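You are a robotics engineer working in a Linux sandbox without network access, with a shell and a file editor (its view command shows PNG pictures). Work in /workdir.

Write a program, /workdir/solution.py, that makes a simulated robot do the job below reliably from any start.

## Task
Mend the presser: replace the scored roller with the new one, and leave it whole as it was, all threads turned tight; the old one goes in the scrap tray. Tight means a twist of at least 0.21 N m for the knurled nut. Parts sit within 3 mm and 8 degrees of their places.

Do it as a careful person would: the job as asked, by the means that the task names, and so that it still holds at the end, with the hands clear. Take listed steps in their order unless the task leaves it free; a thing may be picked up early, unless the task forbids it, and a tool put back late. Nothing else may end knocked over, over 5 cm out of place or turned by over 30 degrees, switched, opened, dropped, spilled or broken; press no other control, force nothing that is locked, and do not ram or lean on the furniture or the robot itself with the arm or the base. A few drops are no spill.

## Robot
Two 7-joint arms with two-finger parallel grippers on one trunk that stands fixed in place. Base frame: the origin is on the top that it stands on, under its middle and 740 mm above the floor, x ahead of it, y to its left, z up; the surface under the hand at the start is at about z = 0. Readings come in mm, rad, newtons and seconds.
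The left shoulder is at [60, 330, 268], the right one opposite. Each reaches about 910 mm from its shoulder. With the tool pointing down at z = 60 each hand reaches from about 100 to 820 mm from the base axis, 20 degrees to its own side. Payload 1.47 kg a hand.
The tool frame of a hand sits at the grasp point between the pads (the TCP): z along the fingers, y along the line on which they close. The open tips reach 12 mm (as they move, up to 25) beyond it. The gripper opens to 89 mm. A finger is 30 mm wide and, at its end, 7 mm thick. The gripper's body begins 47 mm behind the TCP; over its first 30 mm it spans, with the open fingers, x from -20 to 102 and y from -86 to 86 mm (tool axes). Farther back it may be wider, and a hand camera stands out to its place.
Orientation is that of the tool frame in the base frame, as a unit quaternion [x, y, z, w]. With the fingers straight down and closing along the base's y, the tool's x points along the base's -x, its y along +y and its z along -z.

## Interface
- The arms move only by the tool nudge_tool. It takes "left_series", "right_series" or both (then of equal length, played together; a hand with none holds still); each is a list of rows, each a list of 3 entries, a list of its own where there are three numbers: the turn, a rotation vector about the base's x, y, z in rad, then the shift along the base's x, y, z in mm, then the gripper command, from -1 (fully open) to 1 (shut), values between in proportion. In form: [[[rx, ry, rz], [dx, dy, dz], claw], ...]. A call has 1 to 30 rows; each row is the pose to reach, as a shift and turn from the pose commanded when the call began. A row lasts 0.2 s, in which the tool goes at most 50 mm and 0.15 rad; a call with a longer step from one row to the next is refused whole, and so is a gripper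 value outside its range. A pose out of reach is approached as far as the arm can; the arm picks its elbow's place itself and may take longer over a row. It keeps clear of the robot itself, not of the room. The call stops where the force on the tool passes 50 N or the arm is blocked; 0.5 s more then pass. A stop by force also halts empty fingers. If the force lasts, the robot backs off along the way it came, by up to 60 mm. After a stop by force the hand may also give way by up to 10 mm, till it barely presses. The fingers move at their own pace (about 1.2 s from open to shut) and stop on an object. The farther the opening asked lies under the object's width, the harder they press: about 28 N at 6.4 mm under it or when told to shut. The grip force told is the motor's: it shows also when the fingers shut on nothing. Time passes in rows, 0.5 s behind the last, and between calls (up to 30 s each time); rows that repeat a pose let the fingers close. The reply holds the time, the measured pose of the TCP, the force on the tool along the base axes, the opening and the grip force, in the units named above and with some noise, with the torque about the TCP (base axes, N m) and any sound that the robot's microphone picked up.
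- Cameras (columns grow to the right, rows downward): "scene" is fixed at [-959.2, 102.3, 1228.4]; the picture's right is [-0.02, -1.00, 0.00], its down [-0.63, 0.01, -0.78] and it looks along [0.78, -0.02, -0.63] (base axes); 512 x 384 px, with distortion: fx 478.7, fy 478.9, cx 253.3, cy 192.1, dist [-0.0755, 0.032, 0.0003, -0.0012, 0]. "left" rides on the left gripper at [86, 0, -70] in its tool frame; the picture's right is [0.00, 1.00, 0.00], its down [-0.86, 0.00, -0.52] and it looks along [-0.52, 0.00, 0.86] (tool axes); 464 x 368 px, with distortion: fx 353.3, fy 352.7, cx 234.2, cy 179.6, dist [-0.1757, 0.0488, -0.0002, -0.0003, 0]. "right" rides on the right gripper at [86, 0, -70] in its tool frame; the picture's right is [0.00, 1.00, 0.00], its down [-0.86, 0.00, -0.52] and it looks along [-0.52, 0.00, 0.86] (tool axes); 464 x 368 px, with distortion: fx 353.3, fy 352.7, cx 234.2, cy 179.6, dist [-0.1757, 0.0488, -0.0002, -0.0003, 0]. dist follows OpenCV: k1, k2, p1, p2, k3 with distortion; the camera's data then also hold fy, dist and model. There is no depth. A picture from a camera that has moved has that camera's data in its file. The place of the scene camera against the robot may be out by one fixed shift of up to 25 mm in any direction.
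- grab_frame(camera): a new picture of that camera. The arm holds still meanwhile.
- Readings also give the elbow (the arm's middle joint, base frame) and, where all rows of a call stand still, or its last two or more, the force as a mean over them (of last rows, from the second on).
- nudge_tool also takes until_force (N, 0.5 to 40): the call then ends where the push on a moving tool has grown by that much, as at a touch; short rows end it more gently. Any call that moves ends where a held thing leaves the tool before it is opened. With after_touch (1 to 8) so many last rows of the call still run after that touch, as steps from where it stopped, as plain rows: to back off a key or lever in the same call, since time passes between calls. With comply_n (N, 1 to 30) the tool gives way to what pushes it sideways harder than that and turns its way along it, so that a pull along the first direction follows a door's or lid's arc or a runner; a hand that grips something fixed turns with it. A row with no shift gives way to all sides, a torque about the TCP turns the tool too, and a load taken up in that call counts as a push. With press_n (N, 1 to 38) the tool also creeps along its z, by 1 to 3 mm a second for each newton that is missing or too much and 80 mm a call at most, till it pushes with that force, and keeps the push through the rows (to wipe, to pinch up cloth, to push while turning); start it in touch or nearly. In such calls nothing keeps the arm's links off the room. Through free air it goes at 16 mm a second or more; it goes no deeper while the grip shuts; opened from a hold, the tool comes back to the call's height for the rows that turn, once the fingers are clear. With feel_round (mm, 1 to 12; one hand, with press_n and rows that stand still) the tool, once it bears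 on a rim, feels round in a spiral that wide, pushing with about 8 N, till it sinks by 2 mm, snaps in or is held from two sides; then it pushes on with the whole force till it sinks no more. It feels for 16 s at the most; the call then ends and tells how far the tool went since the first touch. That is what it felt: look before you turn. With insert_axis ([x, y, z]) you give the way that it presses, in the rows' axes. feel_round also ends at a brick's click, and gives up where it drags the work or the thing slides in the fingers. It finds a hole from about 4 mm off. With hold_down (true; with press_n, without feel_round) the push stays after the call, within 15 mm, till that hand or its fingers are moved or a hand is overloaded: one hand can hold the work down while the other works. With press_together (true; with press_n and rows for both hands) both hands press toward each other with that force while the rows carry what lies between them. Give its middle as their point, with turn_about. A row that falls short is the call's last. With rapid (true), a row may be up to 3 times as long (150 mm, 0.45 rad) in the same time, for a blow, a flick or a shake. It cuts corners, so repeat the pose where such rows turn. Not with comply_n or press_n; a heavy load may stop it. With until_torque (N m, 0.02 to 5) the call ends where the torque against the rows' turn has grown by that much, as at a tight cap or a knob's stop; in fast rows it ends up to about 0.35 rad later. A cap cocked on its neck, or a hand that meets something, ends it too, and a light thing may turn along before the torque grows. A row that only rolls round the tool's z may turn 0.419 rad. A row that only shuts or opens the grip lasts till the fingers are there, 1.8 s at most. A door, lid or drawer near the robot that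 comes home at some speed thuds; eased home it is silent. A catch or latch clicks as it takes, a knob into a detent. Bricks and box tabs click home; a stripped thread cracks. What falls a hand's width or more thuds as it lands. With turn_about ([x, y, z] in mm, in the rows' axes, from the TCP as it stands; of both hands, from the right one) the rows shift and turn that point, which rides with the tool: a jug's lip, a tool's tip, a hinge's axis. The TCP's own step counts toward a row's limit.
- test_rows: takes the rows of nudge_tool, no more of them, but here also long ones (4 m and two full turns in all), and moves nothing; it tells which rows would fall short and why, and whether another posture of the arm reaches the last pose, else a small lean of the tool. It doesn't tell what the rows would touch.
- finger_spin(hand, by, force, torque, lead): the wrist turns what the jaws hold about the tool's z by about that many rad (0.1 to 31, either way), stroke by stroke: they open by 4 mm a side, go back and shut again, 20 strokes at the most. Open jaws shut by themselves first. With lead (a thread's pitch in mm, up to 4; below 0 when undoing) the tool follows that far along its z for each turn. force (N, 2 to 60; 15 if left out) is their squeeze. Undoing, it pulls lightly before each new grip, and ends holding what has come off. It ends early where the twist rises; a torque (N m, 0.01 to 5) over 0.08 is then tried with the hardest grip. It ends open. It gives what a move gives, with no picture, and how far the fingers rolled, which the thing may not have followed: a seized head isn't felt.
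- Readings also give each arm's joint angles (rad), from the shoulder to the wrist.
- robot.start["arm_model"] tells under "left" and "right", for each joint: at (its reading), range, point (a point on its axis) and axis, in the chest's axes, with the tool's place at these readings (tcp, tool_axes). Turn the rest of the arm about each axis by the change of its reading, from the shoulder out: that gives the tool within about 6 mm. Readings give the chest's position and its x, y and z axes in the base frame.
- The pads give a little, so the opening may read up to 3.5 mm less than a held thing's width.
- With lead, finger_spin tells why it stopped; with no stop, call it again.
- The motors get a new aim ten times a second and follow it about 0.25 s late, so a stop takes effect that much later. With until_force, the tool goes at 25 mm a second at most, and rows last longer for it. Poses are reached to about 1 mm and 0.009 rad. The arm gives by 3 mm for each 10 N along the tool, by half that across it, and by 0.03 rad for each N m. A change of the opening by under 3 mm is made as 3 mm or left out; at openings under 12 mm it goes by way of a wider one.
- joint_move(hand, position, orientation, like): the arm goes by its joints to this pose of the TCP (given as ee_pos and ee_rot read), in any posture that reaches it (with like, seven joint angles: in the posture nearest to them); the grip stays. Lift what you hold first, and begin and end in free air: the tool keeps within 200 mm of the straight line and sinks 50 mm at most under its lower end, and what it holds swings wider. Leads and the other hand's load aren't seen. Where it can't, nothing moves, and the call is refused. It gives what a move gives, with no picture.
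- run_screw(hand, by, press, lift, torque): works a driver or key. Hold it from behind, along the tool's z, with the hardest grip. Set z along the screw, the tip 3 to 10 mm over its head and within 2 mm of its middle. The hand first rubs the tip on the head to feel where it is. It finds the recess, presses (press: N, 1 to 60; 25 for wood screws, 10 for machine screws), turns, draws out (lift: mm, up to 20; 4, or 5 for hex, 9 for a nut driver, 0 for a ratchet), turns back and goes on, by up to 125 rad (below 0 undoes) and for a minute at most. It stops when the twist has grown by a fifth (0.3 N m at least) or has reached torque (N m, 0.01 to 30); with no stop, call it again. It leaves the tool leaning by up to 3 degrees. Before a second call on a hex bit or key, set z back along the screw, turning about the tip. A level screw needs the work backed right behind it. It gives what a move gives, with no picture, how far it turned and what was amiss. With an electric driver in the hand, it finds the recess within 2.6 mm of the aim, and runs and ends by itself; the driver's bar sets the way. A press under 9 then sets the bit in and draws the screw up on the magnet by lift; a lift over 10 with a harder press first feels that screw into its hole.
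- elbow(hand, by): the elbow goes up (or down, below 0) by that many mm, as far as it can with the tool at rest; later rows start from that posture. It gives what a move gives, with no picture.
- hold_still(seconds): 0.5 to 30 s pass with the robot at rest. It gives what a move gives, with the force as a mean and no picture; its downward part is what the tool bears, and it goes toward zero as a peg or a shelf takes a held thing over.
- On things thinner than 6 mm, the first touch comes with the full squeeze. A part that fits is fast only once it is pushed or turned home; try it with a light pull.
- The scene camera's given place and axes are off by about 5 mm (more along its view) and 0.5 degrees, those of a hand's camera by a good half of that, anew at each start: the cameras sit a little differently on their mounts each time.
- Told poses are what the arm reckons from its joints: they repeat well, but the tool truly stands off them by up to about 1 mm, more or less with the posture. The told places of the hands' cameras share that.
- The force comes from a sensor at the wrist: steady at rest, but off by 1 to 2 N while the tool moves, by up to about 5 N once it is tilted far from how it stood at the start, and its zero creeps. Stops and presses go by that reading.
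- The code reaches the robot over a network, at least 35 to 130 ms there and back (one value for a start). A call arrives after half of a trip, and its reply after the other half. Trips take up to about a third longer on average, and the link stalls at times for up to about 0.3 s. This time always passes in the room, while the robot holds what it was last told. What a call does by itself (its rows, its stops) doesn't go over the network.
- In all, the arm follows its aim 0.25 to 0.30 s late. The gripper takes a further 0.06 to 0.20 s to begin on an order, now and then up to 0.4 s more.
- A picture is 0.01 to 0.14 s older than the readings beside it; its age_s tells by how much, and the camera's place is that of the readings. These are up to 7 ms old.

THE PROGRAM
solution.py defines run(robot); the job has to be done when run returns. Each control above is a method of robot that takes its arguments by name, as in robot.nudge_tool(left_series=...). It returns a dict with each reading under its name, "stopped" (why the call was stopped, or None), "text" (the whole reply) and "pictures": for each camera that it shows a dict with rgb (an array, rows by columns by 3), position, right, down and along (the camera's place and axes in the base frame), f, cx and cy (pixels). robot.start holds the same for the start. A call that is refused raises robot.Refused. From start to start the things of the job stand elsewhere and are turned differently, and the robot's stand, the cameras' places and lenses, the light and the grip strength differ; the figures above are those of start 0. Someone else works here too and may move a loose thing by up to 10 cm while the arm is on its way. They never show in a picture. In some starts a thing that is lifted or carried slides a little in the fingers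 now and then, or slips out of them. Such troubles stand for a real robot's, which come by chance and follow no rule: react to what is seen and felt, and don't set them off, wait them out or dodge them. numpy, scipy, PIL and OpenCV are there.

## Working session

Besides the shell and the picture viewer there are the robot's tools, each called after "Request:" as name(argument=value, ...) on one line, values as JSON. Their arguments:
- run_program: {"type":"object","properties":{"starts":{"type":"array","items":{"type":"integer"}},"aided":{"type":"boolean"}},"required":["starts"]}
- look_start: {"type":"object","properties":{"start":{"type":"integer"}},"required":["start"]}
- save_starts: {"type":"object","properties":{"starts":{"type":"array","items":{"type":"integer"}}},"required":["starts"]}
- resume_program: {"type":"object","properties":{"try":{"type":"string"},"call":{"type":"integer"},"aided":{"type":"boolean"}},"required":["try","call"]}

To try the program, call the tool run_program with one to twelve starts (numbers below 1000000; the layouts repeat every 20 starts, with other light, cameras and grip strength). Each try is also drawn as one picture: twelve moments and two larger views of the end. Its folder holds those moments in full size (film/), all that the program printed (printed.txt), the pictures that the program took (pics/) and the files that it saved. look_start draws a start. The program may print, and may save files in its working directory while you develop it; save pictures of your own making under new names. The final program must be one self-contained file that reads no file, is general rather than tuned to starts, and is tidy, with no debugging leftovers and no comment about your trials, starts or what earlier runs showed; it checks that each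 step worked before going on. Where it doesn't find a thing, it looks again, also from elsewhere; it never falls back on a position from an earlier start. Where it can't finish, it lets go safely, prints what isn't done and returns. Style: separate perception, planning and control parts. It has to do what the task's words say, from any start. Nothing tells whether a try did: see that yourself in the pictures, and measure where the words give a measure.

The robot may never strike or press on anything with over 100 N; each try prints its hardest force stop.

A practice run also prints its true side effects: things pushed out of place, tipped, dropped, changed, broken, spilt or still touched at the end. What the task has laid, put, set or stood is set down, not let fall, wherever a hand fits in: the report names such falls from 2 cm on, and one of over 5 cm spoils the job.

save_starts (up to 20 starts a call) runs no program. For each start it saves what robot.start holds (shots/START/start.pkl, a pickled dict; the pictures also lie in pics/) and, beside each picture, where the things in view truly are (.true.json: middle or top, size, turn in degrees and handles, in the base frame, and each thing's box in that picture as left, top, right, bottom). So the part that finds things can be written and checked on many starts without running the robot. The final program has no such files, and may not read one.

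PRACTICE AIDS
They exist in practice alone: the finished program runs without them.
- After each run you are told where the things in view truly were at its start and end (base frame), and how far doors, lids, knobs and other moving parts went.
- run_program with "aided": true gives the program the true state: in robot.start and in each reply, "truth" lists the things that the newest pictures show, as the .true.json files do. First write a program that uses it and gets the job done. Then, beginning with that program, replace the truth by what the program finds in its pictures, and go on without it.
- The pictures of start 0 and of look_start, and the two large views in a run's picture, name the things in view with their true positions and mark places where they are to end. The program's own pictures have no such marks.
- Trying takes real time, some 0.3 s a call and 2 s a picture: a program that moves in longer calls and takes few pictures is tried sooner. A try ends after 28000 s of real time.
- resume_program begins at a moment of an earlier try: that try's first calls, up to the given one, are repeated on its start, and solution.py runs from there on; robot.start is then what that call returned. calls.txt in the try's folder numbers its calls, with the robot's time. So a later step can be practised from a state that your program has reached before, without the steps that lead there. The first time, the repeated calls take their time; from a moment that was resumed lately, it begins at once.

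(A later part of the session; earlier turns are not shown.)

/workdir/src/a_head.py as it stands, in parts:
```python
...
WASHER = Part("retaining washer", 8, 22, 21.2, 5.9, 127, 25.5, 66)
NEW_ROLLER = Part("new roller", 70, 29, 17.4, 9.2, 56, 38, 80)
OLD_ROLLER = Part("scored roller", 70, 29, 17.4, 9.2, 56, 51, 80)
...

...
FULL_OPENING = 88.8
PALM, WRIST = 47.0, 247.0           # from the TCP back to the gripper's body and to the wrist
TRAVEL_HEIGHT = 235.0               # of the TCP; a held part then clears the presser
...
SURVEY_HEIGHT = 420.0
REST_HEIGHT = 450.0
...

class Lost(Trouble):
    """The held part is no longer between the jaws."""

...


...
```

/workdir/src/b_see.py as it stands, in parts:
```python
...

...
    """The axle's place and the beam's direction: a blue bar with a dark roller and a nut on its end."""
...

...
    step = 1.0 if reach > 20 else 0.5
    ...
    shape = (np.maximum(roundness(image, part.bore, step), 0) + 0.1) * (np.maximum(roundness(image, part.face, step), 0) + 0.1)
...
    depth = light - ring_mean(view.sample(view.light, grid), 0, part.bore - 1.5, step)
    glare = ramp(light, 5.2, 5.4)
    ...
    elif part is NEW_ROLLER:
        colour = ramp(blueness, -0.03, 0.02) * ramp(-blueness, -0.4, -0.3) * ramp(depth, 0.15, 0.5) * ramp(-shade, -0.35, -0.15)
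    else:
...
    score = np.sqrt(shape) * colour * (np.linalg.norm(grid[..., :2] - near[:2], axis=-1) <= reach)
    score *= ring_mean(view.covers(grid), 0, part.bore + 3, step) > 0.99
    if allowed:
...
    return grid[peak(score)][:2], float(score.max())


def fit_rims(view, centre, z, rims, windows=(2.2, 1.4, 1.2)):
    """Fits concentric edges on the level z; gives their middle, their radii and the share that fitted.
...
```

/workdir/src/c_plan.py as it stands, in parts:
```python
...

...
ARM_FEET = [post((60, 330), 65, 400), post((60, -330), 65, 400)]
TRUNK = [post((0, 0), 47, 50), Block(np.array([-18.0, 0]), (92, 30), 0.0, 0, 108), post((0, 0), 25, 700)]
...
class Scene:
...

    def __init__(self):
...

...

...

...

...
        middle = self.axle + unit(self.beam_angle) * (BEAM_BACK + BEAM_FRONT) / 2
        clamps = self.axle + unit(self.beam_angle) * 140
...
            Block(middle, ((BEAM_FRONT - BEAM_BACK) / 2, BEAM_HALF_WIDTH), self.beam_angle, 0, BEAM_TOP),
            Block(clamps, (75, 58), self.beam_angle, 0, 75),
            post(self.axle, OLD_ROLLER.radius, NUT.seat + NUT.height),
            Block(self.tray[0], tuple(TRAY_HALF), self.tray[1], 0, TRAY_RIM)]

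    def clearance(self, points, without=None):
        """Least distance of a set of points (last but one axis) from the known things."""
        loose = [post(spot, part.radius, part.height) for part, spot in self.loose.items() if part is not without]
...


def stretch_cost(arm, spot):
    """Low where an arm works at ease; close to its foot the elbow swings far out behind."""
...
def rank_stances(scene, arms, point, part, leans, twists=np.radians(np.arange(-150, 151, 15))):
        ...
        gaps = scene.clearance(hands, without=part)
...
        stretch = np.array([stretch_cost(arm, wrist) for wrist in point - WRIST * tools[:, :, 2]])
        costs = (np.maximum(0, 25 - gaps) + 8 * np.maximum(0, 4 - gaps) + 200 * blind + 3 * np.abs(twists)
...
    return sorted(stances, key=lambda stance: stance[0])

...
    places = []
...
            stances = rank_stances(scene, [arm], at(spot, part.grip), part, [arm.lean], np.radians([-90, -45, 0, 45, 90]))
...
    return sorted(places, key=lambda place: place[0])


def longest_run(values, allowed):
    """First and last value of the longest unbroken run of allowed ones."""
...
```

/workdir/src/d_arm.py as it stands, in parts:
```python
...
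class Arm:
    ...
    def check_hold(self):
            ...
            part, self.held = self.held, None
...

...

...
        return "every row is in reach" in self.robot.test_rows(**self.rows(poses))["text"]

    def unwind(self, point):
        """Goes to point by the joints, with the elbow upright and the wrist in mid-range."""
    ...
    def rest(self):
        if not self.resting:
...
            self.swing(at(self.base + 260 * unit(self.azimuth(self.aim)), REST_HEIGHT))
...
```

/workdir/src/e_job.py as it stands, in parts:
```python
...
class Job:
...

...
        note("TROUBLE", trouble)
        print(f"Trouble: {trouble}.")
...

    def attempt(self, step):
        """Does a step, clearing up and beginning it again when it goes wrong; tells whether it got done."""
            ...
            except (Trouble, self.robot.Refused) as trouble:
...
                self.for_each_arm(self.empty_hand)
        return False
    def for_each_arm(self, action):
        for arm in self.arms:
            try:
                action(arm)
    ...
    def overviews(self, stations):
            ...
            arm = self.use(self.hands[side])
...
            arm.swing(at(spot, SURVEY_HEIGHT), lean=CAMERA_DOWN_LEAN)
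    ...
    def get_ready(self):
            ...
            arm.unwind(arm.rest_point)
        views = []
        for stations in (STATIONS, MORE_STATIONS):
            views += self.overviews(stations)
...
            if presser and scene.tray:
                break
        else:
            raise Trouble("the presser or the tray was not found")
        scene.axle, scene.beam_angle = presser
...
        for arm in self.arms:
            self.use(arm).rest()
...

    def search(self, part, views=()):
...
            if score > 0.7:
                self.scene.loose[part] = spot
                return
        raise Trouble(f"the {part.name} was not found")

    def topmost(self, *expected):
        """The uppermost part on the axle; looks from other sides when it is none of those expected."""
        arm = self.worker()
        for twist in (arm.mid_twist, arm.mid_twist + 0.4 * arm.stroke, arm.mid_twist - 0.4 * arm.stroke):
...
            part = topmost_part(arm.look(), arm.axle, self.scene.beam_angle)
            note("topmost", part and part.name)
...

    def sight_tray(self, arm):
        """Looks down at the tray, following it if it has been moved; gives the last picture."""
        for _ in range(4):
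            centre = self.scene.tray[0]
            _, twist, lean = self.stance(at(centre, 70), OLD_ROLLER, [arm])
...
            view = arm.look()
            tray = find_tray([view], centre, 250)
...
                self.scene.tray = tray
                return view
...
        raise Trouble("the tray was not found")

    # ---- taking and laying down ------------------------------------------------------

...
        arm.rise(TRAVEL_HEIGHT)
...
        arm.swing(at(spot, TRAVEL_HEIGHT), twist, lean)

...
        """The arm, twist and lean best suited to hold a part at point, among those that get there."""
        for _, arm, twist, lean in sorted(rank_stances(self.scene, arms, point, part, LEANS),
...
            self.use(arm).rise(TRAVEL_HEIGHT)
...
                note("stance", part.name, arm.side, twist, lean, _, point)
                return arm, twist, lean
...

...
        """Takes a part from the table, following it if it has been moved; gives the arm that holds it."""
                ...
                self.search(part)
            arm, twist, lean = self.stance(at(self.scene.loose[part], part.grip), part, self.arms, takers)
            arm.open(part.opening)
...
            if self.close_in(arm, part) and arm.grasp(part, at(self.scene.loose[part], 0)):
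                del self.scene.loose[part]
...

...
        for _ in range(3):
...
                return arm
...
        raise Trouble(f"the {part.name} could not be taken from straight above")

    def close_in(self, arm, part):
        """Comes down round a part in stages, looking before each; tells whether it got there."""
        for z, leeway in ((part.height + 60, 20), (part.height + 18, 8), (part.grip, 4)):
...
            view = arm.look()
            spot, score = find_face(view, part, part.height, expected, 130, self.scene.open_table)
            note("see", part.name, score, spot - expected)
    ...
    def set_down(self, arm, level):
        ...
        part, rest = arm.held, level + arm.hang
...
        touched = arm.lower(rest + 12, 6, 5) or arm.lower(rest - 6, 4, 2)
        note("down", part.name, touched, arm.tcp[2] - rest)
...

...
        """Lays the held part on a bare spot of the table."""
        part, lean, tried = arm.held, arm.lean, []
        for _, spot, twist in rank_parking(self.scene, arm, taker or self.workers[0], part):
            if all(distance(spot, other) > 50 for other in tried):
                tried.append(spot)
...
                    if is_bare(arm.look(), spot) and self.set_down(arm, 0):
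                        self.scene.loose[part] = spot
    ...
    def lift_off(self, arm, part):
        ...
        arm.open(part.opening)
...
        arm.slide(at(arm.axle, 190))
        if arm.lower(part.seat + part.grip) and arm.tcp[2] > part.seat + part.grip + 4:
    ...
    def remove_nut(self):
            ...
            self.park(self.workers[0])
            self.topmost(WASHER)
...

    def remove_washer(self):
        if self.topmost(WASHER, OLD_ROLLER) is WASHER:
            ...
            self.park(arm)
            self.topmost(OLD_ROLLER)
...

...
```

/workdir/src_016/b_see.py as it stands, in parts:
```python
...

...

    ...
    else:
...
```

View /workdir/pics/m.png

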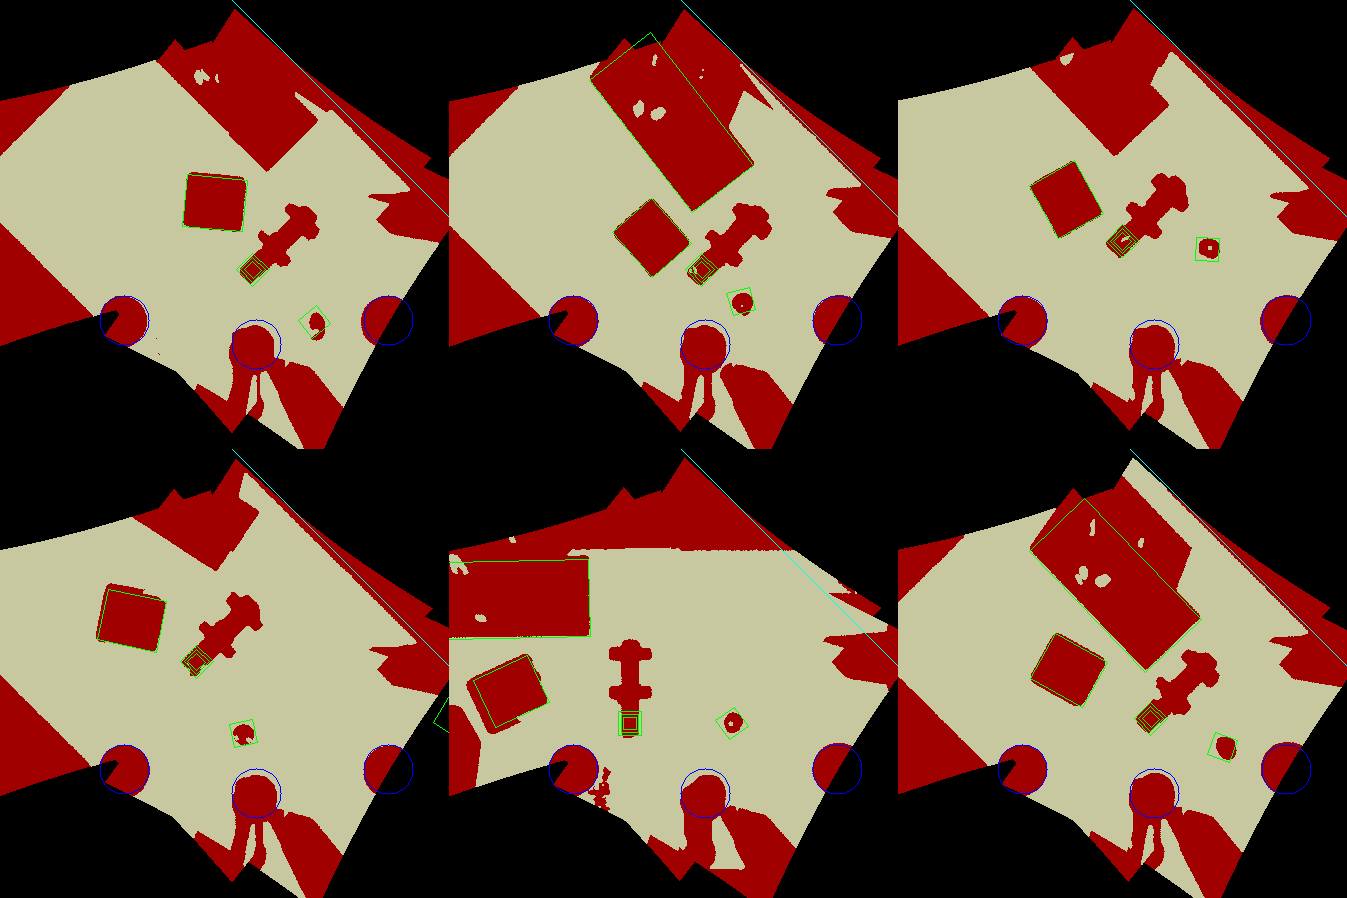

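```bash
cd /workdir && python - <<'E'
def sub(path, old, new, n=1):
    s=open(path).read(); assert s.count(old)==n,(path,old,s.count(old)); open(path,'w').write(s.replace(old,new))
def between(path, a, b, new):
    s=open(path).read(); i=s.index(a); j=s.index(b,i); open(path,'w').write(s[:i]+new+s[j:])
A,B,C,D,J=('src/%s.py'%n for n in ('a_head','b_see','c_plan','d_arm','e_job'))
sub(A,'SURVEY_HEIGHT = 420.0','HIGH = 335.0                        # the same for ways over things of unknown height\nSURVEY_HEIGHT = 420.0')
between(C,'''    def __init__(self):
        self.views = []''','    def blocks(','''    def __init__(self):
        self.axle = self.beam_angle = self.tray = None
        self.loose = {}                 # the places of the parts that stand on the table
        self.last_seen = {}
        self.grid = level_grid(MIDDLE, 0, 700, MAP_STEP)
        self.distances = None

    def map_ground(self, views):
        """Marks as unknown all ground that is neither seen to be bare nor under a known thing."""
        free = np.any([view.bare_behind(self.grid) for view in views], axis=0)
        free |= self.clearance(self.grid[..., None, :]) < 20
        unknown = cv2.morphologyEx((~free).astype(np.uint8), cv2.MORPH_OPEN, np.ones((5, 5)))
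        self.distances = MAP_STEP * cv2.distanceTransform(1 - unknown, cv2.DIST_L2, 5)

    def room(self, points):
        """Level distance of each point from unknown ground."""
        cells = np.clip(np.rint((points[..., :2] - self.grid[0, 0, :2]) / MAP_STEP), 0, len(self.grid) - 1).astype(int)
        return self.distances[cells[..., 1], cells[..., 0]]

''')
between(C,'    def seen_free(','def stretch_cost','\n')
sub(C,'''        unseen = 1 - scene.seen_free(hands).mean(-1)
''','''        blind = (scene.room(hands) < 8).mean(-1)
''')
sub(C,'''15 * unseen + 3 * np.abs(twists)''','''200 * blind + 3 * np.abs(twists)''')
sub(C,'''        stances += [(costs[k], arm, twists[k], lean) for k in np.flatnonzero((gaps > -5) & (stretch < 40))]''',
'''        usable = (gaps > -5) & (stretch < 40) & (blind < 0.2)
        stances += [(costs[k], arm, twists[k], lean) for k in np.flatnonzero(usable)]''')
between(C,'def rank_parking','def longest_run','''def rank_parking(scene, arm, taker, part):
    """Bare spots for arm to lay a part on and for taker to fetch it from, as (cost, spot, twist), best first."""
    spots = level_grid(scene.axle, 0, 300, 20.0).reshape(-1, 3)
    room, gaps = scene.room(spots), scene.clearance(spots[:, None], part)
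    costs = (0.15 * np.maximum(0, 130 - room) + 0.2 * np.maximum(0, 110 - gaps)
             + 0.06 * np.linalg.norm(spots[:, :2] - scene.axle, axis=-1))
    places = []
    for k in np.flatnonzero((room > 65) & (gaps > 50)):
        spot = spots[k, :2]
        if stretch_cost(taker, spot) < 10:
            cramp = sum(0.1 * max(0, 300 - distance(spot, foot.centre)) for foot in ARM_FEET)
            stances = rank_stances(scene, [arm], at(spot, part.grip), part, [arm.lean], np.radians([-90, -45, 0, 45, 90]))
            places += [(cost + costs[k] + cramp, spot, twist) for cost, _, twist, _ in stances[:1]]
    return sorted(places, key=lambda place: place[0])


''')
sub(C,'ARM_FEET = [','MAP_STEP = 5.0\nARM_FEET = [')
sub(A,'FULL_OPENING = 88.8','MIDDLE = (280.0, 60.0)              # of the ground that the arms work on\nFULL_OPENING = 88.8')
sub(B,'def find_presser(views, centre=(280, 60), step=5.0):','def find_presser(views, centre=MIDDLE, step=5.0):')

# colours against the table, and a test for the surroundings
sub(B,'''    blueness, light = face_mean(view.blueness), face_mean(view.light)
''','''    blueness, light, shade = face_mean(view.blueness), face_mean(view.light), face_mean(view.shade)
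''')
sub(B,'''ramp(depth, 0.15, 0.5) * ramp(light, 3.8, 4.2)''','''ramp(depth, 0.15, 0.5) * ramp(-shade, -0.35, -0.15)''')
sub(B,'''        colour = ramp(-light, -4.7, -4.3) * ramp(blueness, 0.0, 0.05)''','''        colour = ramp(shade, 0.2, 0.4) * ramp(blueness, 0.0, 0.05)''')
sub(B,'''def find_face(view, part, z, near, reach):
    """The likeliest place of a part's top face at height z within reach of near, with its score."""''','''def find_face(view, part, z, near, reach, allowed=None):
    """The likeliest allowed place of a part's top face at height z within reach of near, with its score."""''')
sub(B,'''    return grid[peak(score)][:2], float(score.max())


def fit_rims''','''    if allowed:
        score *= allowed(grid)
    return grid[peak(score)][:2], float(score.max())


def fit_rims''')
sub(C,'''    def room(self, points):''','''    def open_table(self, points):
        """Whether a part could stand on the table under each point."""
        feet = points[..., None, :] * [1, 1, 0]
        gaps = np.min([block.gap(feet)[..., 0] for block in self.fixtures()], axis=0)
        return (gaps > -12) & (True if self.distances is None else self.room(points) > 0)

    def room(self, points):''')
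between(C,'    def blocks(','    def clearance(','''    def fixtures(self):
        middle = self.axle + unit(self.beam_angle) * (BEAM_BACK + BEAM_FRONT) / 2
        clamps = self.axle + unit(self.beam_angle) * 140
        return ARM_FEET + TRUNK + [
            Block(middle, ((BEAM_FRONT - BEAM_BACK) / 2, BEAM_HALF_WIDTH), self.beam_angle, 0, BEAM_TOP),
            Block(clamps, (75, 58), self.beam_angle, 0, 75),
            post(self.axle, OLD_ROLLER.radius, NUT.seat + NUT.height),
            Block(self.tray[0], tuple(TRAY_HALF), self.tray[1], 0, TRAY_RIM)]

''')
sub(C,'''        return np.min([block.gap(points).min(-1) for block in self.blocks(without)], axis=0)''','''        loose = [post(spot, part.radius, part.height) for part, spot in self.loose.items() if part is not without]
        return np.min([block.gap(points).min(-1) for block in self.fixtures() + loose], axis=0)''')

between(D,'    def reaches(','    def unwind(','''    def reaches(self, point, twist, lean=0.0, leeway=0.0):
        """Whether the hand gets to point by a swing at travel height and a way straight down, with leeway round both."""
        poses = self.arc(at(point, TRAVEL_HEIGHT), twist, lean, coarse=3)
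        top, axes = poses[-1]
        ring = [at(leeway * unit(k * np.pi / 2), 0) for k in range(4)]
        poses += [(top + shift, axes) for shift in ring] + self.line(point, 60, (top, axes))
        poses += [(point + shift, axes) for shift in ring]
        return "every row is in reach" in self.robot.test_rows(**self.rows(poses))["text"]

''')
sub(D,'self.rise(TRAVEL_HEIGHT + 80)','self.rise(HIGH)')
sub(D,'''class Lost''','''class Lost''',0)

sub(J,'arm.rise(TRAVEL_HEIGHT + 80)','arm.rise(HIGH)')
between(J,'        scene.views = []','        for arm in self.arms:\n            self.use(arm).rest()','''        views = []
        for stations in (STATIONS, MORE_STATIONS):
            views += self.overviews(stations)
            presser, scene.tray = find_presser(views), find_tray(views)
            if presser and scene.tray:
                break
        else:
            raise Trouble("the presser or the tray was not found")
        scene.axle, scene.beam_angle = presser
        self.search(NEW_ROLLER, views)
        scene.map_ground(views)
''')
between(J,'    def search(','    def topmost(','''    def search(self, part, views=()):
        """Finds a part that stands on the table: in the given pictures, where it was last seen, or all over."""
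        stations = STATIONS + MORE_STATIONS
        if part in self.scene.last_seen:
            spot = self.scene.last_seen[part]
            arm = min(self.arms, key=lambda arm: stretch_cost(arm, spot) + 10 * arm.resting)
            stations = [(arm.side, arm.base + np.clip(distance(spot, arm.base), 280, 520) * unit(arm.azimuth(spot)))] + stations
        for view in chain(views, self.overviews(stations)):
            spot, score = find_face(view, part, part.height, view.position, 330, self.scene.open_table)
            note("search", part.name, spot, score)
            if score > 0.7:
                self.scene.loose[part] = spot
                return
        raise Trouble(f"the {part.name} was not found")

''')
sub(J,'''            arm.swing(at(arm.axle, TRAVEL_HEIGHT), twist)
            part = topmost''','''            self.travel(arm, arm.axle, twist)
            part = topmost''')
sub(J,'''        arm = self.worker()
        arm.rise(TRAVEL_HEIGHT)
''','''        arm = self.worker()
''')
between(J,'    def sight_tray(','    # ---- taking and laying','''    def sight_tray(self, arm):
        """Looks down at the tray, following it if it has been moved; gives the last picture."""
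        for _ in range(4):
            centre = self.scene.tray[0]
            _, twist, lean = self.stance(at(centre, 70), OLD_ROLLER, [arm])
            arm.rise(HIGH)
            arm.swing(at(centre + (25 - 380 * lean) * unit(arm.azimuth(centre) + twist), HIGH), twist, lean)
            view = arm.look()
            tray = find_tray([view], centre, 250)
            if tray and distance(tray[0], centre) < 20:
                self.scene.tray = tray
                return view
            self.scene.tray = tray or find_tray(list(self.overviews(STATIONS))) or self.scene.tray
        raise Trouble("the tray was not found")

''')
sub(J,'''    def stance(self, point, part, arms):''','''    def travel(self, arm, spot, twist, lean=0.0):
        """Goes to travel height over a spot, by a higher way where the direct one passes unknown ground."""
        arm.rise(TRAVEL_HEIGHT)
        way = np.array([point for point, _ in arm.arc(at(spot, TRAVEL_HEIGHT), twist, lean)])
        if (self.scene.room(way[way[:, 2] < HIGH]) < 60).any() and distance(spot, arm.aim) > 20:
            note("high way", arm.aim, spot)
            arm.rise(HIGH)
            arm.swing(at(spot, HIGH), twist, lean)
        arm.swing(at(spot, TRAVEL_HEIGHT), twist, lean)

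    def stance(self, point, part, arms):''')
sub(J,'''            if arm.reaches(point, twist, lean):
                note''','''            if arm.reaches(point, twist, lean, 10):
                note''')
sub(J,'''            arm.swing(at(self.scene.loose[part], TRAVEL_HEIGHT), twist, lean)
''','''            self.travel(arm, self.scene.loose[part], twist, lean)
            arm.lower(TRAVEL_HEIGHT + 200 * min(lean, 0) - 1)
''')
between(J,'    def fetch(','    def close_in(','''    def fetch(self, part, takers):
        """Gives one of those arms holding the part from straight above, by way of a better spot if need be."""
        for _ in range(3):
            arm = self.pick_up(part, takers)
            if arm in takers and abs(arm.lean) < 0.1:
                return arm
            self.park(arm, takers[0])
        raise Trouble(f"the {part.name} could not be taken from straight above")

''')
sub(J,'def pick_up(self, part):','def pick_up(self, part, takers):')
sub(J,'part.grip), part, self.arms)','part.grip), part, self.arms, takers)')
sub(J,'def stance(self, point, part, arms):','def stance(self, point, part, arms, preferred=()):')
sub(J,'rank_stances(self.scene, arms, point, part, LEANS):','''sorted(rank_stances(self.scene, arms, point, part, LEANS),
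                                          key=lambda stance: stance[0] - 40 * (stance[1] in preferred)):''')
sub(C,''' + stretch + 100 * abs(lean) + 30 * (arm.axle is None))''',''' + stretch + 100 * abs(lean))''')
sub(J,'''            expected = self.scene.loose.pop(part)
''','''            expected = self.scene.last_seen[part] = self.scene.loose.pop(part)
''')
sub(J,'part.height, expected, 130)','part.height, expected, 130, self.scene.open_table)')
sub(J,'''    def park(self, arm):
        """Lays the held part on a bare spot of the table."""''','''    def park(self, arm, taker=None):
        """Lays the held part on a bare spot of the table."""''')
sub(J,'rank_parking(self.scene, arm, self.workers[0], part)','rank_parking(self.scene, arm, taker or self.workers[0], part)')
sub(J,'''                if arm.reaches(at(spot, arm.hang), twist, lean):
                    arm.swing(at(spot, TRAVEL_HEIGHT), twist, lean)
''','''                if arm.reaches(at(spot, arm.hang), twist, lean, 5):
                    note("park", part.name, spot, twist, _)
                    self.travel(arm, spot, twist, lean)
''')
sub(J,'''        touched = arm.lower(rest + 12, 6, 5) or''','''        arm.slide(at(arm.aim, min(arm.aim[2], rest + 90)))
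        touched = arm.lower(rest + 12, 6, 5) or''')
sub(J,'''        arm.swing(at(arm.axle, TRAVEL_HEIGHT), arm.mid_twist)
''','''        self.travel(arm, arm.axle, arm.mid_twist)
''',3)
sub(J,'''        arm.swing(at(arm.axle, TRAVEL_HEIGHT), twist)
''','''        self.travel(arm, arm.axle, twist)
''')
sub(J,'''        arm.swing(at(arm.axle, TRAVEL_HEIGHT), arm.twists[1])
''','''        self.travel(arm, arm.axle, arm.twists[1])
''')
sub(J,'''            self.topmost(WASHER)

    def remove_washer''','''            self.topmost(WASHER)
        elif NUT not in self.scene.loose:
            self.search(NUT)

    def remove_washer''')
sub(J,'''            self.topmost(OLD_ROLLER)
''','''            self.topmost(OLD_ROLLER)
        elif WASHER not in self.scene.loose:
            self.search(WASHER)
''')
sub(J,'self.fetch(OLD_ROLLER)','self.fetch(OLD_ROLLER, [arm])')
for p in ('NEW_ROLLER','WASHER','NUT'): sub(J,f'self.fetch({p})',f'self.fetch({p}, self.workers)')
sub(J,'''            arm.slide(at(self.scene.tray[0], 150))
''','''            arm.slide(at(self.scene.tray[0], TRAVEL_HEIGHT))
''')
sub(A,'''    """The held part is no longer between the jaws."""
''','''    """The held part is no longer between the jaws."""

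    def __init__(self, part, place):
        super().__init__(f"the {part.name} slipped from the hand")
        self.part, self.place = part, place
''')
sub(D,'raise Lost(f"the {part.name} left the {self.side} hand")','raise Lost(part, self.tcp[:2])')
sub(J,'''    def attempt(self, step):''','''    def report(self, trouble):
        note("TROUBLE", trouble)
        print(f"Trouble: {trouble}.")
        if isinstance(trouble, Lost):
            self.scene.last_seen[trouble.part] = trouble.place

    def attempt(self, step):''')
sub(J,'''                note("TROUBLE", trouble)
                print(f"Trouble: {trouble}.")
''','''                self.report(trouble)
''',2)
E
sh build.sh && cat > /tmp/t.py <<'E'
exec(open('/workdir/dev.py').read())
import types
# roller scores on survey and search pictures, and parking choices
for r in sorted(glob.glob('runs/018_*'))+['runs/016_start32']:
    S=pickle.load(open(f'{r}/shots.pkl','rb'))
    V=[]
    for d in S:
        d['rgb']=cv2.imdecode(d['rgb'],1); V.append(View(d,d['mount'],d['tint']))
    sc=Scene(); sc.axle,sc.beam_angle=find_presser(V[:4]); sc.tray=find_tray(V[:4])
    res=[find_face(v,NEW_ROLLER,70,v.position,330,sc.open_table) for v in V[:4]]
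    sc.loose[NEW_ROLLER]=max(res,key=lambda x:x[1])[0]; sc.map_ground(V[:4])
    def arm(b): 
        a=types.SimpleNamespace(base=np.array(b,float),lean=0.); a.azimuth=lambda p:np.arctan2(p[1]-a.base[1],p[0]-a.base[0]); return a
    side=[d['side'] for d in S if d['step']=='taking off the nut'][0]; a=arm((60,330) if side=='left' else (60,-330))
    t0=time.time(); out=[]
    for p in (NUT,WASHER):
        c,s,t=rank_parking(sc,a,a,p)[0]; sc.loose[p]=s; out.append((round(c),s.round().tolist()))
    sh={}
    for d,v in zip(S,V):
        for nm,p in (('roller',NEW_ROLLER),('scored roller',OLD_ROLLER)):
            t=tru(d,nm)
            if t and t['centre'][2]<40 and d['held'] is None:
                P=np.array([[at(t['centre'],t['centre'][2]+35)+[13*np.cos(k),13*np.sin(k),0] for k in range(6)]])
                if v.covers(P).all(): sh.setdefault(nm,[]).append(round(float(np.median(v.sample(v.shade,P))),2))
    print(r[-2:],[round(x[1],2) for x in res],side,sc.axle,'room',sc.room(sc.axle),sc.room(sc.loose[NEW_ROLLER]),out,round(time.time()-t0,1),{k:(min(x),float(np.median(x)),max(x)) for k,x in sh.items()})
E
python /tmp/t.py
```

```text
40 [0.33, 1.07, 1.03, 1.06] left [255.  80.] room 226.969 202.79846 [(15, [175.0, -20.0]), (24, [515.0, 340.0])] 0.7 {'roller': (-0.59, -0.365, 1.56), 'scored roller': (0.38, 0.52, 0.83)}
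41 [0.55, 0.41, 0.33, 1.02] right [190.  10.] room 130.0 178.78297 [(20, [210.0, 110.0]), (23, [90.0, 110.0])] 0.5 {'roller': (-0.41, -0.305, 0.12), 'scored roller': (0.8, 0.8, 0.8)}
42 [0.11, 1.06, 0.37, 1.02] right [190.  15.] room 151.969 218.78296 [(26, [50.0, 115.0]), (27, [390.0, 195.0])] 0.3 {'roller': (-0.43, -0.25, 1.17), 'scored roller': (0.5, 0.69, 0.89)}
44 [0.08, 1.05, 0.84, 1.06] left [260.  75.] room 266.81396 225.9845 [(19, [340.0, 155.0]), (24, [440.0, 115.0])] 0.7 {'roller': (-0.28, -0.17, -0.09), 'scored roller': (0.59, 0.91, 1.19)}
45 [0.07, 1.04, 1.06, 1.06] right [190.  10.] room 254.92249 263.62796 [(19, [330.0, 50.0]), (25, [70.0, 110.0])] 0.5 {'roller': (-0.57, -0.375, 1.5), 'scored roller': (0.8, 0.8, 0.8)}
46 [0.07, 0.57, 0.41, 1.04] right [185.  10.] room 187.87598 152.95349 [(21, [125.0, 110.0]), (31, [25.0, 110.0])] 0.4 {'roller': (-0.53, -0.41, -0.07), 'scored roller': (0.47, 0.53, 0.71)}
47 [0.02, 0.2, 0.32, 1.05] right [185.  15.] room 242.79846 111.89148 [(21, [105.0, 115.0]), (23, [205.0, 135.0])] 0.5 {'roller': (-0.48, -0.43, -0.01), 'scored roller': (0.58, 0.655, 0.73)}
48 [0.02, 1.06, 0.86, 1.06] right [190.  10.] room 229.92249 137.95349 [(17, [230.0, 130.0]), (21, [110.0, 110.0])] 0.6 {'roller': (-0.44, -0.3, -0.09), 'scored roller': (0.82, 0.82, 0.82)}
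49 [0.03, 1.06, 1.02, 1.06] left [260.  80.] room 224.76747 172.79846 [(15, [180.0, -40.0]), (20, [280.0, 220.0])] 0.7 {'roller': (-0.5, -0.31, 1.59), 'scored roller': (0.63, 0.7050000000000001, 0.78)}
50 [0.06, 1.05, 0.33, 1.06] right [190.  10.] room 156.969 165.0 [(25, [70.0, 110.0]), (28, [450.0, -210.0])] 0.3 {'roller': (-0.52, -0.32, -0.06), 'scored roller': (0.33, 0.76, 1.2)}
51 [0.14, 1.06, 1.03, 1.06] left [260.  80.] room 192.95349 195.90698 [(15, [180.0, -20.0]), (15, [440.0, 220.0])] 0.9 {'roller': (-0.49, -0.19, 1.41), 'scored roller': (0.43, 0.53, 1.22)}
53 [0.22, 1.05, 1.04, 1.05] left [330. 155.] room 242.87598 225.75195 [(13, [270.0, -25.0]), (21, [350.0, -125.0])] 0.8 {'roller': (-0.47, -0.44, 0.07), 'scored roller': (0.85, 0.85, 0.85)}
32 [0.41, 1.03, 1.01, 1.03] left [175. 190.] room 219.68996 220.0 [(13, [275.0, 30.0]), (19, [395.0, 30.0])] 0.6 {'roller': (-0.48, -0.34, -0.13), 'scored roller': (0.79, 0.79, 0.79)}
```

```bash
cd /workdir && python - <<'E'
def sub(path, old, new, n=1):
    s=open(path).read(); assert s.count(old)==n,(path,old,s.count(old)); open(path,'w').write(s.replace(old,new))
C='src/c_plan.py'
sub(C,'''    costs = (0.15 * np.maximum(0, 130 - room) + 0.2 * np.maximum(0, 110 - gaps)
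             + 0.06 * np.linalg.norm(spots[:, :2] - scene.axle, axis=-1))
''','''    ways = np.linspace(at(scene.axle, 0), spots, 12)[3:]
    crossing = (scene.clearance(ways[..., None, :], part) < 15).mean(0) + (scene.room(ways) < 60).mean(0)
    costs = (0.15 * np.maximum(0, 130 - room) + 0.2 * np.maximum(0, 110 - gaps)
             + (0.06 + 0.06 * crossing) * np.linalg.norm(spots[:, :2] - scene.axle, axis=-1))
''')
E
sh build.sh
```

```text
(no output)
```

Request:
run_program(starts=[47,49,50,52,54,55,56,57,58,59,63,61], aided=true)

```text
start 47: the program ran to its end; ended at 569 s after 428 calls; force stops 0; side effects: none; picture: runs/019_start47/film.png
truly, at the start (base frame, mm): roller middle [58.0, -144.0, 35.0], turned 129.0 degrees; retaining washer middle [188.0, 10.0, 131.0], turned -135.0 degrees; knurled nut middle [188.0, 10.0, 144.0], turned -135.0 degrees; scored roller middle [188.0, 10.0, 91.0], turned -135.0 degrees; scrap top [354.0, 105.0, 4.0], turned -95.0 degrees; scrap tray middle [354.0, 105.0, 20.0], turned -95.0 degrees; leaflet middle [642.0, 58.0, 133.0], turned -135.0 degrees
truly, at the end (base frame, mm): roller middle [188.0, 10.0, 91.0], turned 5.0 degrees; retaining washer middle [-32.0, 110.0, 4.0], turned 136.0 degrees; knurled nut middle [188.0, 150.0, 9.0], turned -166.0 degrees; scored roller middle [355.0, 104.0, 39.0], turned -124.0 degrees; scrap top [354.0, 105.0, 4.0], turned -95.0 degrees; scrap tray middle [354.0, 105.0, 20.0], turned -95.0 degrees
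Trouble: the retaining washer slipped from the hand.
Trouble: no place was found for the retaining washer.
Trouble: the left arm stopped: out of reach.
Trouble: the left arm stopped: out of reach.
Trouble: the left arm stopped: out of reach.
Not done: refitting the washer; refitting and tightening the nut.
Trouble: the left arm stopped: out of reach.

start 49: the program ran to its end; ended at 747 s after 413 calls; force stops 0; side effects: none; picture: runs/019_start49/film.png
truly, at the start (base frame, mm): roller middle [237.0, -166.0, 35.0], turned -167.0 degrees; retaining washer middle [259.0, 81.0, 131.0], turned -135.0 degrees; knurled nut middle [259.0, 81.0, 144.0], turned -135.0 degrees; scored roller middle [259.0, 81.0, 91.0], turned -135.0 degrees; scrap top [443.0, 185.0, 4.0], turned -121.0 degrees; scrap tray middle [443.0, 185.0, 20.0], turned -121.0 degrees
truly, at the end (base frame, mm): roller middle [259.0, 80.0, 91.0], turned -143.0 degrees; retaining washer middle [260.0, 81.0, 131.0], turned -150.0 degrees; knurled nut middle [259.0, 81.0, 144.0], turned 42.0 degrees; scored roller middle [442.0, 185.0, 39.0], turned -116.0 degrees; scrap top [443.0, 185.0, 4.0], turned -121.0 degrees
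Trouble: the retaining washer slipped from the hand.
Trouble: the knurled nut slipped from the hand.
The nut is tightened with 0.41 N m.

start 50: the program ran to its end; ended at 940 s after 503 calls; force stops 0; side effects: none; picture: runs/019_start50/film.png
truly, at the start (base frame, mm): roller middle [109.0, -88.0, 35.0], turned -164.0 degrees; retaining washer middle [188.0, 10.0, 131.0], turned -135.0 degrees; knurled nut middle [188.0, 10.0, 144.0], turned -135.0 degrees; scored roller middle [188.0, 10.0, 91.0], turned -135.0 degrees; scrap top [267.0, 135.0, 4.0], turned -139.0 degrees; leaflet middle [556.0, 86.0, 133.0], turned -142.0 degrees; scrap tray middle [267.0, 135.0, 20.0], turned -139.0 degrees
truly, at the end (base frame, mm): roller middle [188.0, 10.0, 91.0], turned -154.0 degrees; retaining washer middle [188.0, 11.0, 131.0], turned -135.0 degrees; knurled nut middle [188.0, 10.0, 144.0], turned 101.0 degrees; scored roller middle [268.0, 136.0, 39.0], turned -128.0 degrees; scrap top [267.0, 135.0, 4.0], turned -139.0 degrees
Trouble: the knurled nut slipped from the hand.
Trouble: the scored roller slipped from the hand.
Trouble: the new roller slipped from the hand.
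The nut is tightened with 0.49 N m.

start 52: the program ran to its end; ended at 664 s after 348 calls; force stops 0; side effects: none; picture: runs/019_start52/film.png
truly, at the start (base frame, mm): roller middle [177.0, -65.0, 35.0], turned 35.0 degrees; retaining washer middle [176.0, 190.0, 131.0], turned -90.0 degrees; knurled nut middle [176.0, 190.0, 144.0], turned -90.0 degrees; scored roller middle [176.0, 190.0, 91.0], turned -90.0 degrees; leaflet middle [486.0, 501.0, 133.0], turned -89.0 degrees; scrap tray middle [256.0, 486.0, 20.0], turned -65.0 degrees
truly, at the end (base frame, mm): roller middle [176.0, 190.0, 91.0], turned 66.0 degrees; retaining washer middle [176.0, 190.0, 131.0], turned -89.0 degrees; knurled nut middle [176.0, 190.0, 144.0], turned -75.0 degrees; scored roller middle [258.0, 485.0, 39.0], turned -9.0 degrees; scrap top [256.0, 486.0, 4.0], turned -65.0 degrees; scrap tray middle [256.0, 486.0, 20.0], turned -65.0 degrees
The nut is tightened with 0.41 N m.

start 54: the program ran to its end; ended at 756 s after 409 calls; force stops 0; side effects: none; picture: runs/019_start54/film.png
truly, at the start (base frame, mm): roller middle [172.0, -142.0, 35.0], turned 137.0 degrees; retaining washer middle [188.0, 10.0, 131.0], turned -135.0 degrees; knurled nut middle [188.0, 10.0, 144.0], turned -135.0 degrees; scored roller middle [188.0, 10.0, 91.0], turned -135.0 degrees; scrap top [390.0, 130.0, 4.0], turned -149.0 degrees; scrap tray middle [390.0, 130.0, 20.0], turned -149.0 degrees; leaflet middle [640.0, 78.0, 133.0], turned -140.0 degrees
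truly, at the end (base frame, mm): roller middle [188.0, 10.0, 91.0], turned -104.0 degrees; retaining washer middle [188.0, 10.0, 131.0], turned -133.0 degrees; knurled nut middle [188.0, 10.0, 144.0], turned -108.0 degrees; scored roller middle [391.0, 131.0, 39.0], turned -70.0 degrees; scrap top [390.0, 130.0, 4.0], turned -149.0 degrees
Trouble: the retaining washer slipped from the hand.
The nut is tightened with 0.40 N m.

start 55: the program ran to its end; ended at 742 s after 409 calls; force stops 0; side effects: none; picture: runs/019_start55/film.png
truly, at the start (base frame, mm): roller middle [116.0, 19.0, 35.0], turned -136.0 degrees; retaining washer middle [330.0, 151.0, 131.0], turned -135.0 degrees; knurled nut middle [330.0, 151.0, 144.0], turned -135.0 degrees; scored roller middle [330.0, 151.0, 91.0], turned -135.0 degrees; scrap top [418.0, 287.0, 4.0], turned -111.0 degrees; scrap tray middle [418.0, 287.0, 20.0], turned -111.0 degrees; leaflet middle [763.0, 174.0, 133.0], turned -139.0 degrees
truly, at the end (base frame, mm): roller middle [4.0, 245.0, 25.0], turned 66.0 degrees; retaining washer middle [289.0, -129.0, 4.0], turned -168.0 degrees; knurled nut middle [250.0, -8.0, 9.0], turned -33.0 degrees; scored roller middle [419.0, 286.0, 39.0], turned -108.0 degrees; scrap top [418.0, 287.0, 4.0], turned -111.0 degrees; spindle grease tin middle [193.0, -504.0, 33.0], turned -121.0 degrees
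Trouble: the knurled nut slipped from the hand.
Trouble: the new roller slipped from the hand.
Trouble: the new roller was not found.
Trouble: the new roller was not found.
Trouble: the new roller was not found.
Not done: fitting the new roller; refitting the washer; refitting and tightening the nut.

start 56: the program ran to its end; ended at 692 s after 395 calls; force stops 0; side effects: none; picture: runs/019_start56/film.png
truly, at the start (base frame, mm): roller middle [102.0, -128.0, 35.0], turned 28.0 degrees; retaining washer middle [188.0, 10.0, 131.0], turned -135.0 degrees; knurled nut middle [188.0, 10.0, 144.0], turned -135.0 degrees; scored roller middle [188.0, 10.0, 91.0], turned -135.0 degrees; scrap top [306.0, 146.0, 4.0], turned -166.0 degrees; scrap tray middle [306.0, 146.0, 20.0], turned -166.0 degrees; leaflet middle [633.0, 60.0, 133.0], turned -134.0 degrees
truly, at the end (base frame, mm): roller middle [188.0, 10.0, 91.0], turned 36.0 degrees; retaining washer middle [188.0, 10.0, 131.0], turned -105.0 degrees; knurled nut middle [188.0, 10.0, 144.0], turned -99.0 degrees; scored roller middle [307.0, 145.0, 39.0], turned -123.0 degrees; scrap top [306.0, 146.0, 4.0], turned -166.0 degrees
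The nut is tightened with 0.38 N m.

start 57: the program ran to its end; ended at 699 s after 371 calls; force stops 0; side effects: none; picture: runs/019_start57/film.png
truly, at the start (base frame, mm): roller middle [267.0, -168.0, 35.0], turned -23.0 degrees; retaining washer middle [259.0, 81.0, 131.0], turned -135.0 degrees; knurled nut middle [259.0, 81.0, 144.0], turned -135.0 degrees; scored roller middle [259.0, 81.0, 91.0], turned -135.0 degrees; scrap top [400.0, 238.0, 4.0], turned -166.0 degrees; scrap tray middle [400.0, 238.0, 20.0], turned -166.0 degrees
truly, at the end (base frame, mm): roller middle [259.0, 81.0, 91.0], turned 3.0 degrees; retaining washer middle [259.0, 81.0, 131.0], turned -135.0 degrees; knurled nut middle [259.0, 81.0, 144.0], turned -108.0 degrees
The nut is tightened with 0.47 N m.

start 58: the program ran to its end; ended at 699 s after 387 calls; force stops 0; side effects: none; picture: runs/019_start58/film.png
truly, at the start (base frame, mm): roller middle [155.0, -149.0, 35.0], turned -160.0 degrees; retaining washer middle [188.0, 10.0, 131.0], turned -135.0 degrees; knurled nut middle [188.0, 10.0, 144.0], turned -135.0 degrees; scored roller middle [188.0, 10.0, 91.0], turned -135.0 degrees; scrap top [293.0, 179.0, 4.0], turned -140.0 degrees; leaflet middle [568.0, 13.0, 133.0], turned -125.0 degrees; scrap tray middle [293.0, 179.0, 20.0], turned -140.0 degrees
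truly, at the end (base frame, mm): roller middle [188.0, 10.0, 91.0], turned -42.0 degrees; retaining washer middle [187.0, 10.0, 131.0], turned -135.0 degrees; knurled nut middle [188.0, 10.0, 144.0], turned -96.0 degrees; scored roller middle [293.0, 179.0, 39.0], turned -119.0 degrees; scrap top [293.0, 179.0, 4.0], turned -140.0 degrees
The nut is tightened with 0.41 N m.

start 59: the program ran to its end; ended at 796 s after 463 calls; force stops 0; side effects: none; picture: runs/019_start59/film.png
truly, at the start (base frame, mm): roller middle [179.0, -3.0, 35.0], turned -157.0 degrees; retaining washer middle [176.0, 140.0, 131.0], turned -90.0 degrees; knurled nut middle [176.0, 140.0, 144.0], turned -90.0 degrees; scored roller middle [176.0, 140.0, 91.0], turned -90.0 degrees; scrap top [259.0, 400.0, 4.0], turned -104.0 degrees; leaflet middle [488.0, 408.0, 133.0], turned -91.0 degrees; scrap tray middle [259.0, 400.0, 20.0], turned -104.0 degrees
truly, at the end (base frame, mm): roller middle [176.0, 140.0, 91.0], turned -147.0 degrees; retaining washer middle [176.0, 141.0, 131.0], turned -86.0 degrees; knurled nut middle [176.0, 140.0, 144.0], turned 7.0 degrees; scored roller middle [253.0, 396.0, 39.0], turned 25.0 degrees; scrap top [259.0, 400.0, 4.0], turned -104.0 degrees; scrap tray middle [259.0, 400.0, 20.0], turned -104.0 degrees; leaflet middle [488.0, 408.0, 133.0], turned -91.0 degrees
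Trouble: the knurled nut slipped from the hand.
Trouble: the retaining washer slipped from the hand.
The nut is tightened with 0.46 N m.

start 63: the program ran to its end; ended at 469 s after 311 calls; force stops 0; side effects: none; picture: runs/019_start63/film.png
truly, at the start (base frame, mm): roller middle [39.0, -100.0, 35.0], turned 76.0 degrees; retaining washer middle [188.0, 10.0, 131.0], turned -135.0 degrees; knurled nut middle [188.0, 10.0, 144.0], turned -135.0 degrees; scored roller middle [188.0, 10.0, 91.0], turned -135.0 degrees; scrap top [249.0, 219.0, 4.0], turned -143.0 degrees; leaflet middle [589.0, 151.0, 133.0], turned -155.0 degrees; scrap tray middle [249.0, 219.0, 20.0], turned -143.0 degrees
truly, at the end (base frame, mm): roller middle [10.0, -77.0, 35.0], turned 74.0 degrees; retaining washer middle [488.0, -109.0, 4.0], turned -162.0 degrees; knurled nut middle [288.0, 91.0, 9.0], turned -139.0 degrees; scored roller middle [247.0, 219.0, 39.0], turned -113.0 degrees
Trouble: the left arm stopped: out of reach.
Trouble: the new roller slipped from the hand.
Trouble: no hand gets to where the new roller is needed.
Trouble: no hand gets to where the new roller is needed.
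Not done: fitting the new roller; refitting the washer; refitting and tightening the nut.

start 61: the program ran to its end; ended at 670 s after 465 calls; force stops 0; side effects: none; picture: runs/019_start61/film.png
truly, at the start (base frame, mm): roller middle [116.0, -169.0, 35.0], turned -19.0 degrees; retaining washer middle [188.0, 10.0, 131.0], turned -135.0 degrees; knurled nut middle [188.0, 10.0, 144.0], turned -135.0 degrees; scored roller middle [188.0, 10.0, 91.0], turned -135.0 degrees; scrap top [309.0, 215.0, 4.0], turned -119.0 degrees; leaflet middle [521.0, 99.0, 133.0], turned -136.0 degrees; scrap tray middle [309.0, 215.0, 20.0], turned -119.0 degrees
truly, at the end (base frame, mm): roller middle [94.0, -119.0, 26.0], turned -12.0 degrees; retaining washer middle [408.0, -250.0, 4.0], turned -130.0 degrees; knurled nut middle [208.0, 110.0, 9.0], turned -170.0 degrees; scored roller middle [307.0, 215.0, 39.0], turned -106.0 degrees; scrap top [309.0, 215.0, 4.0], turned -119.0 degrees
Trouble: the new roller slipped from the hand.
Trouble: the new roller slipped from the hand.
Trouble: the new roller was not found.
Trouble: the new roller was not found.
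Not done: fitting the new roller; refitting the washer; refitting and tightening the nut.
```

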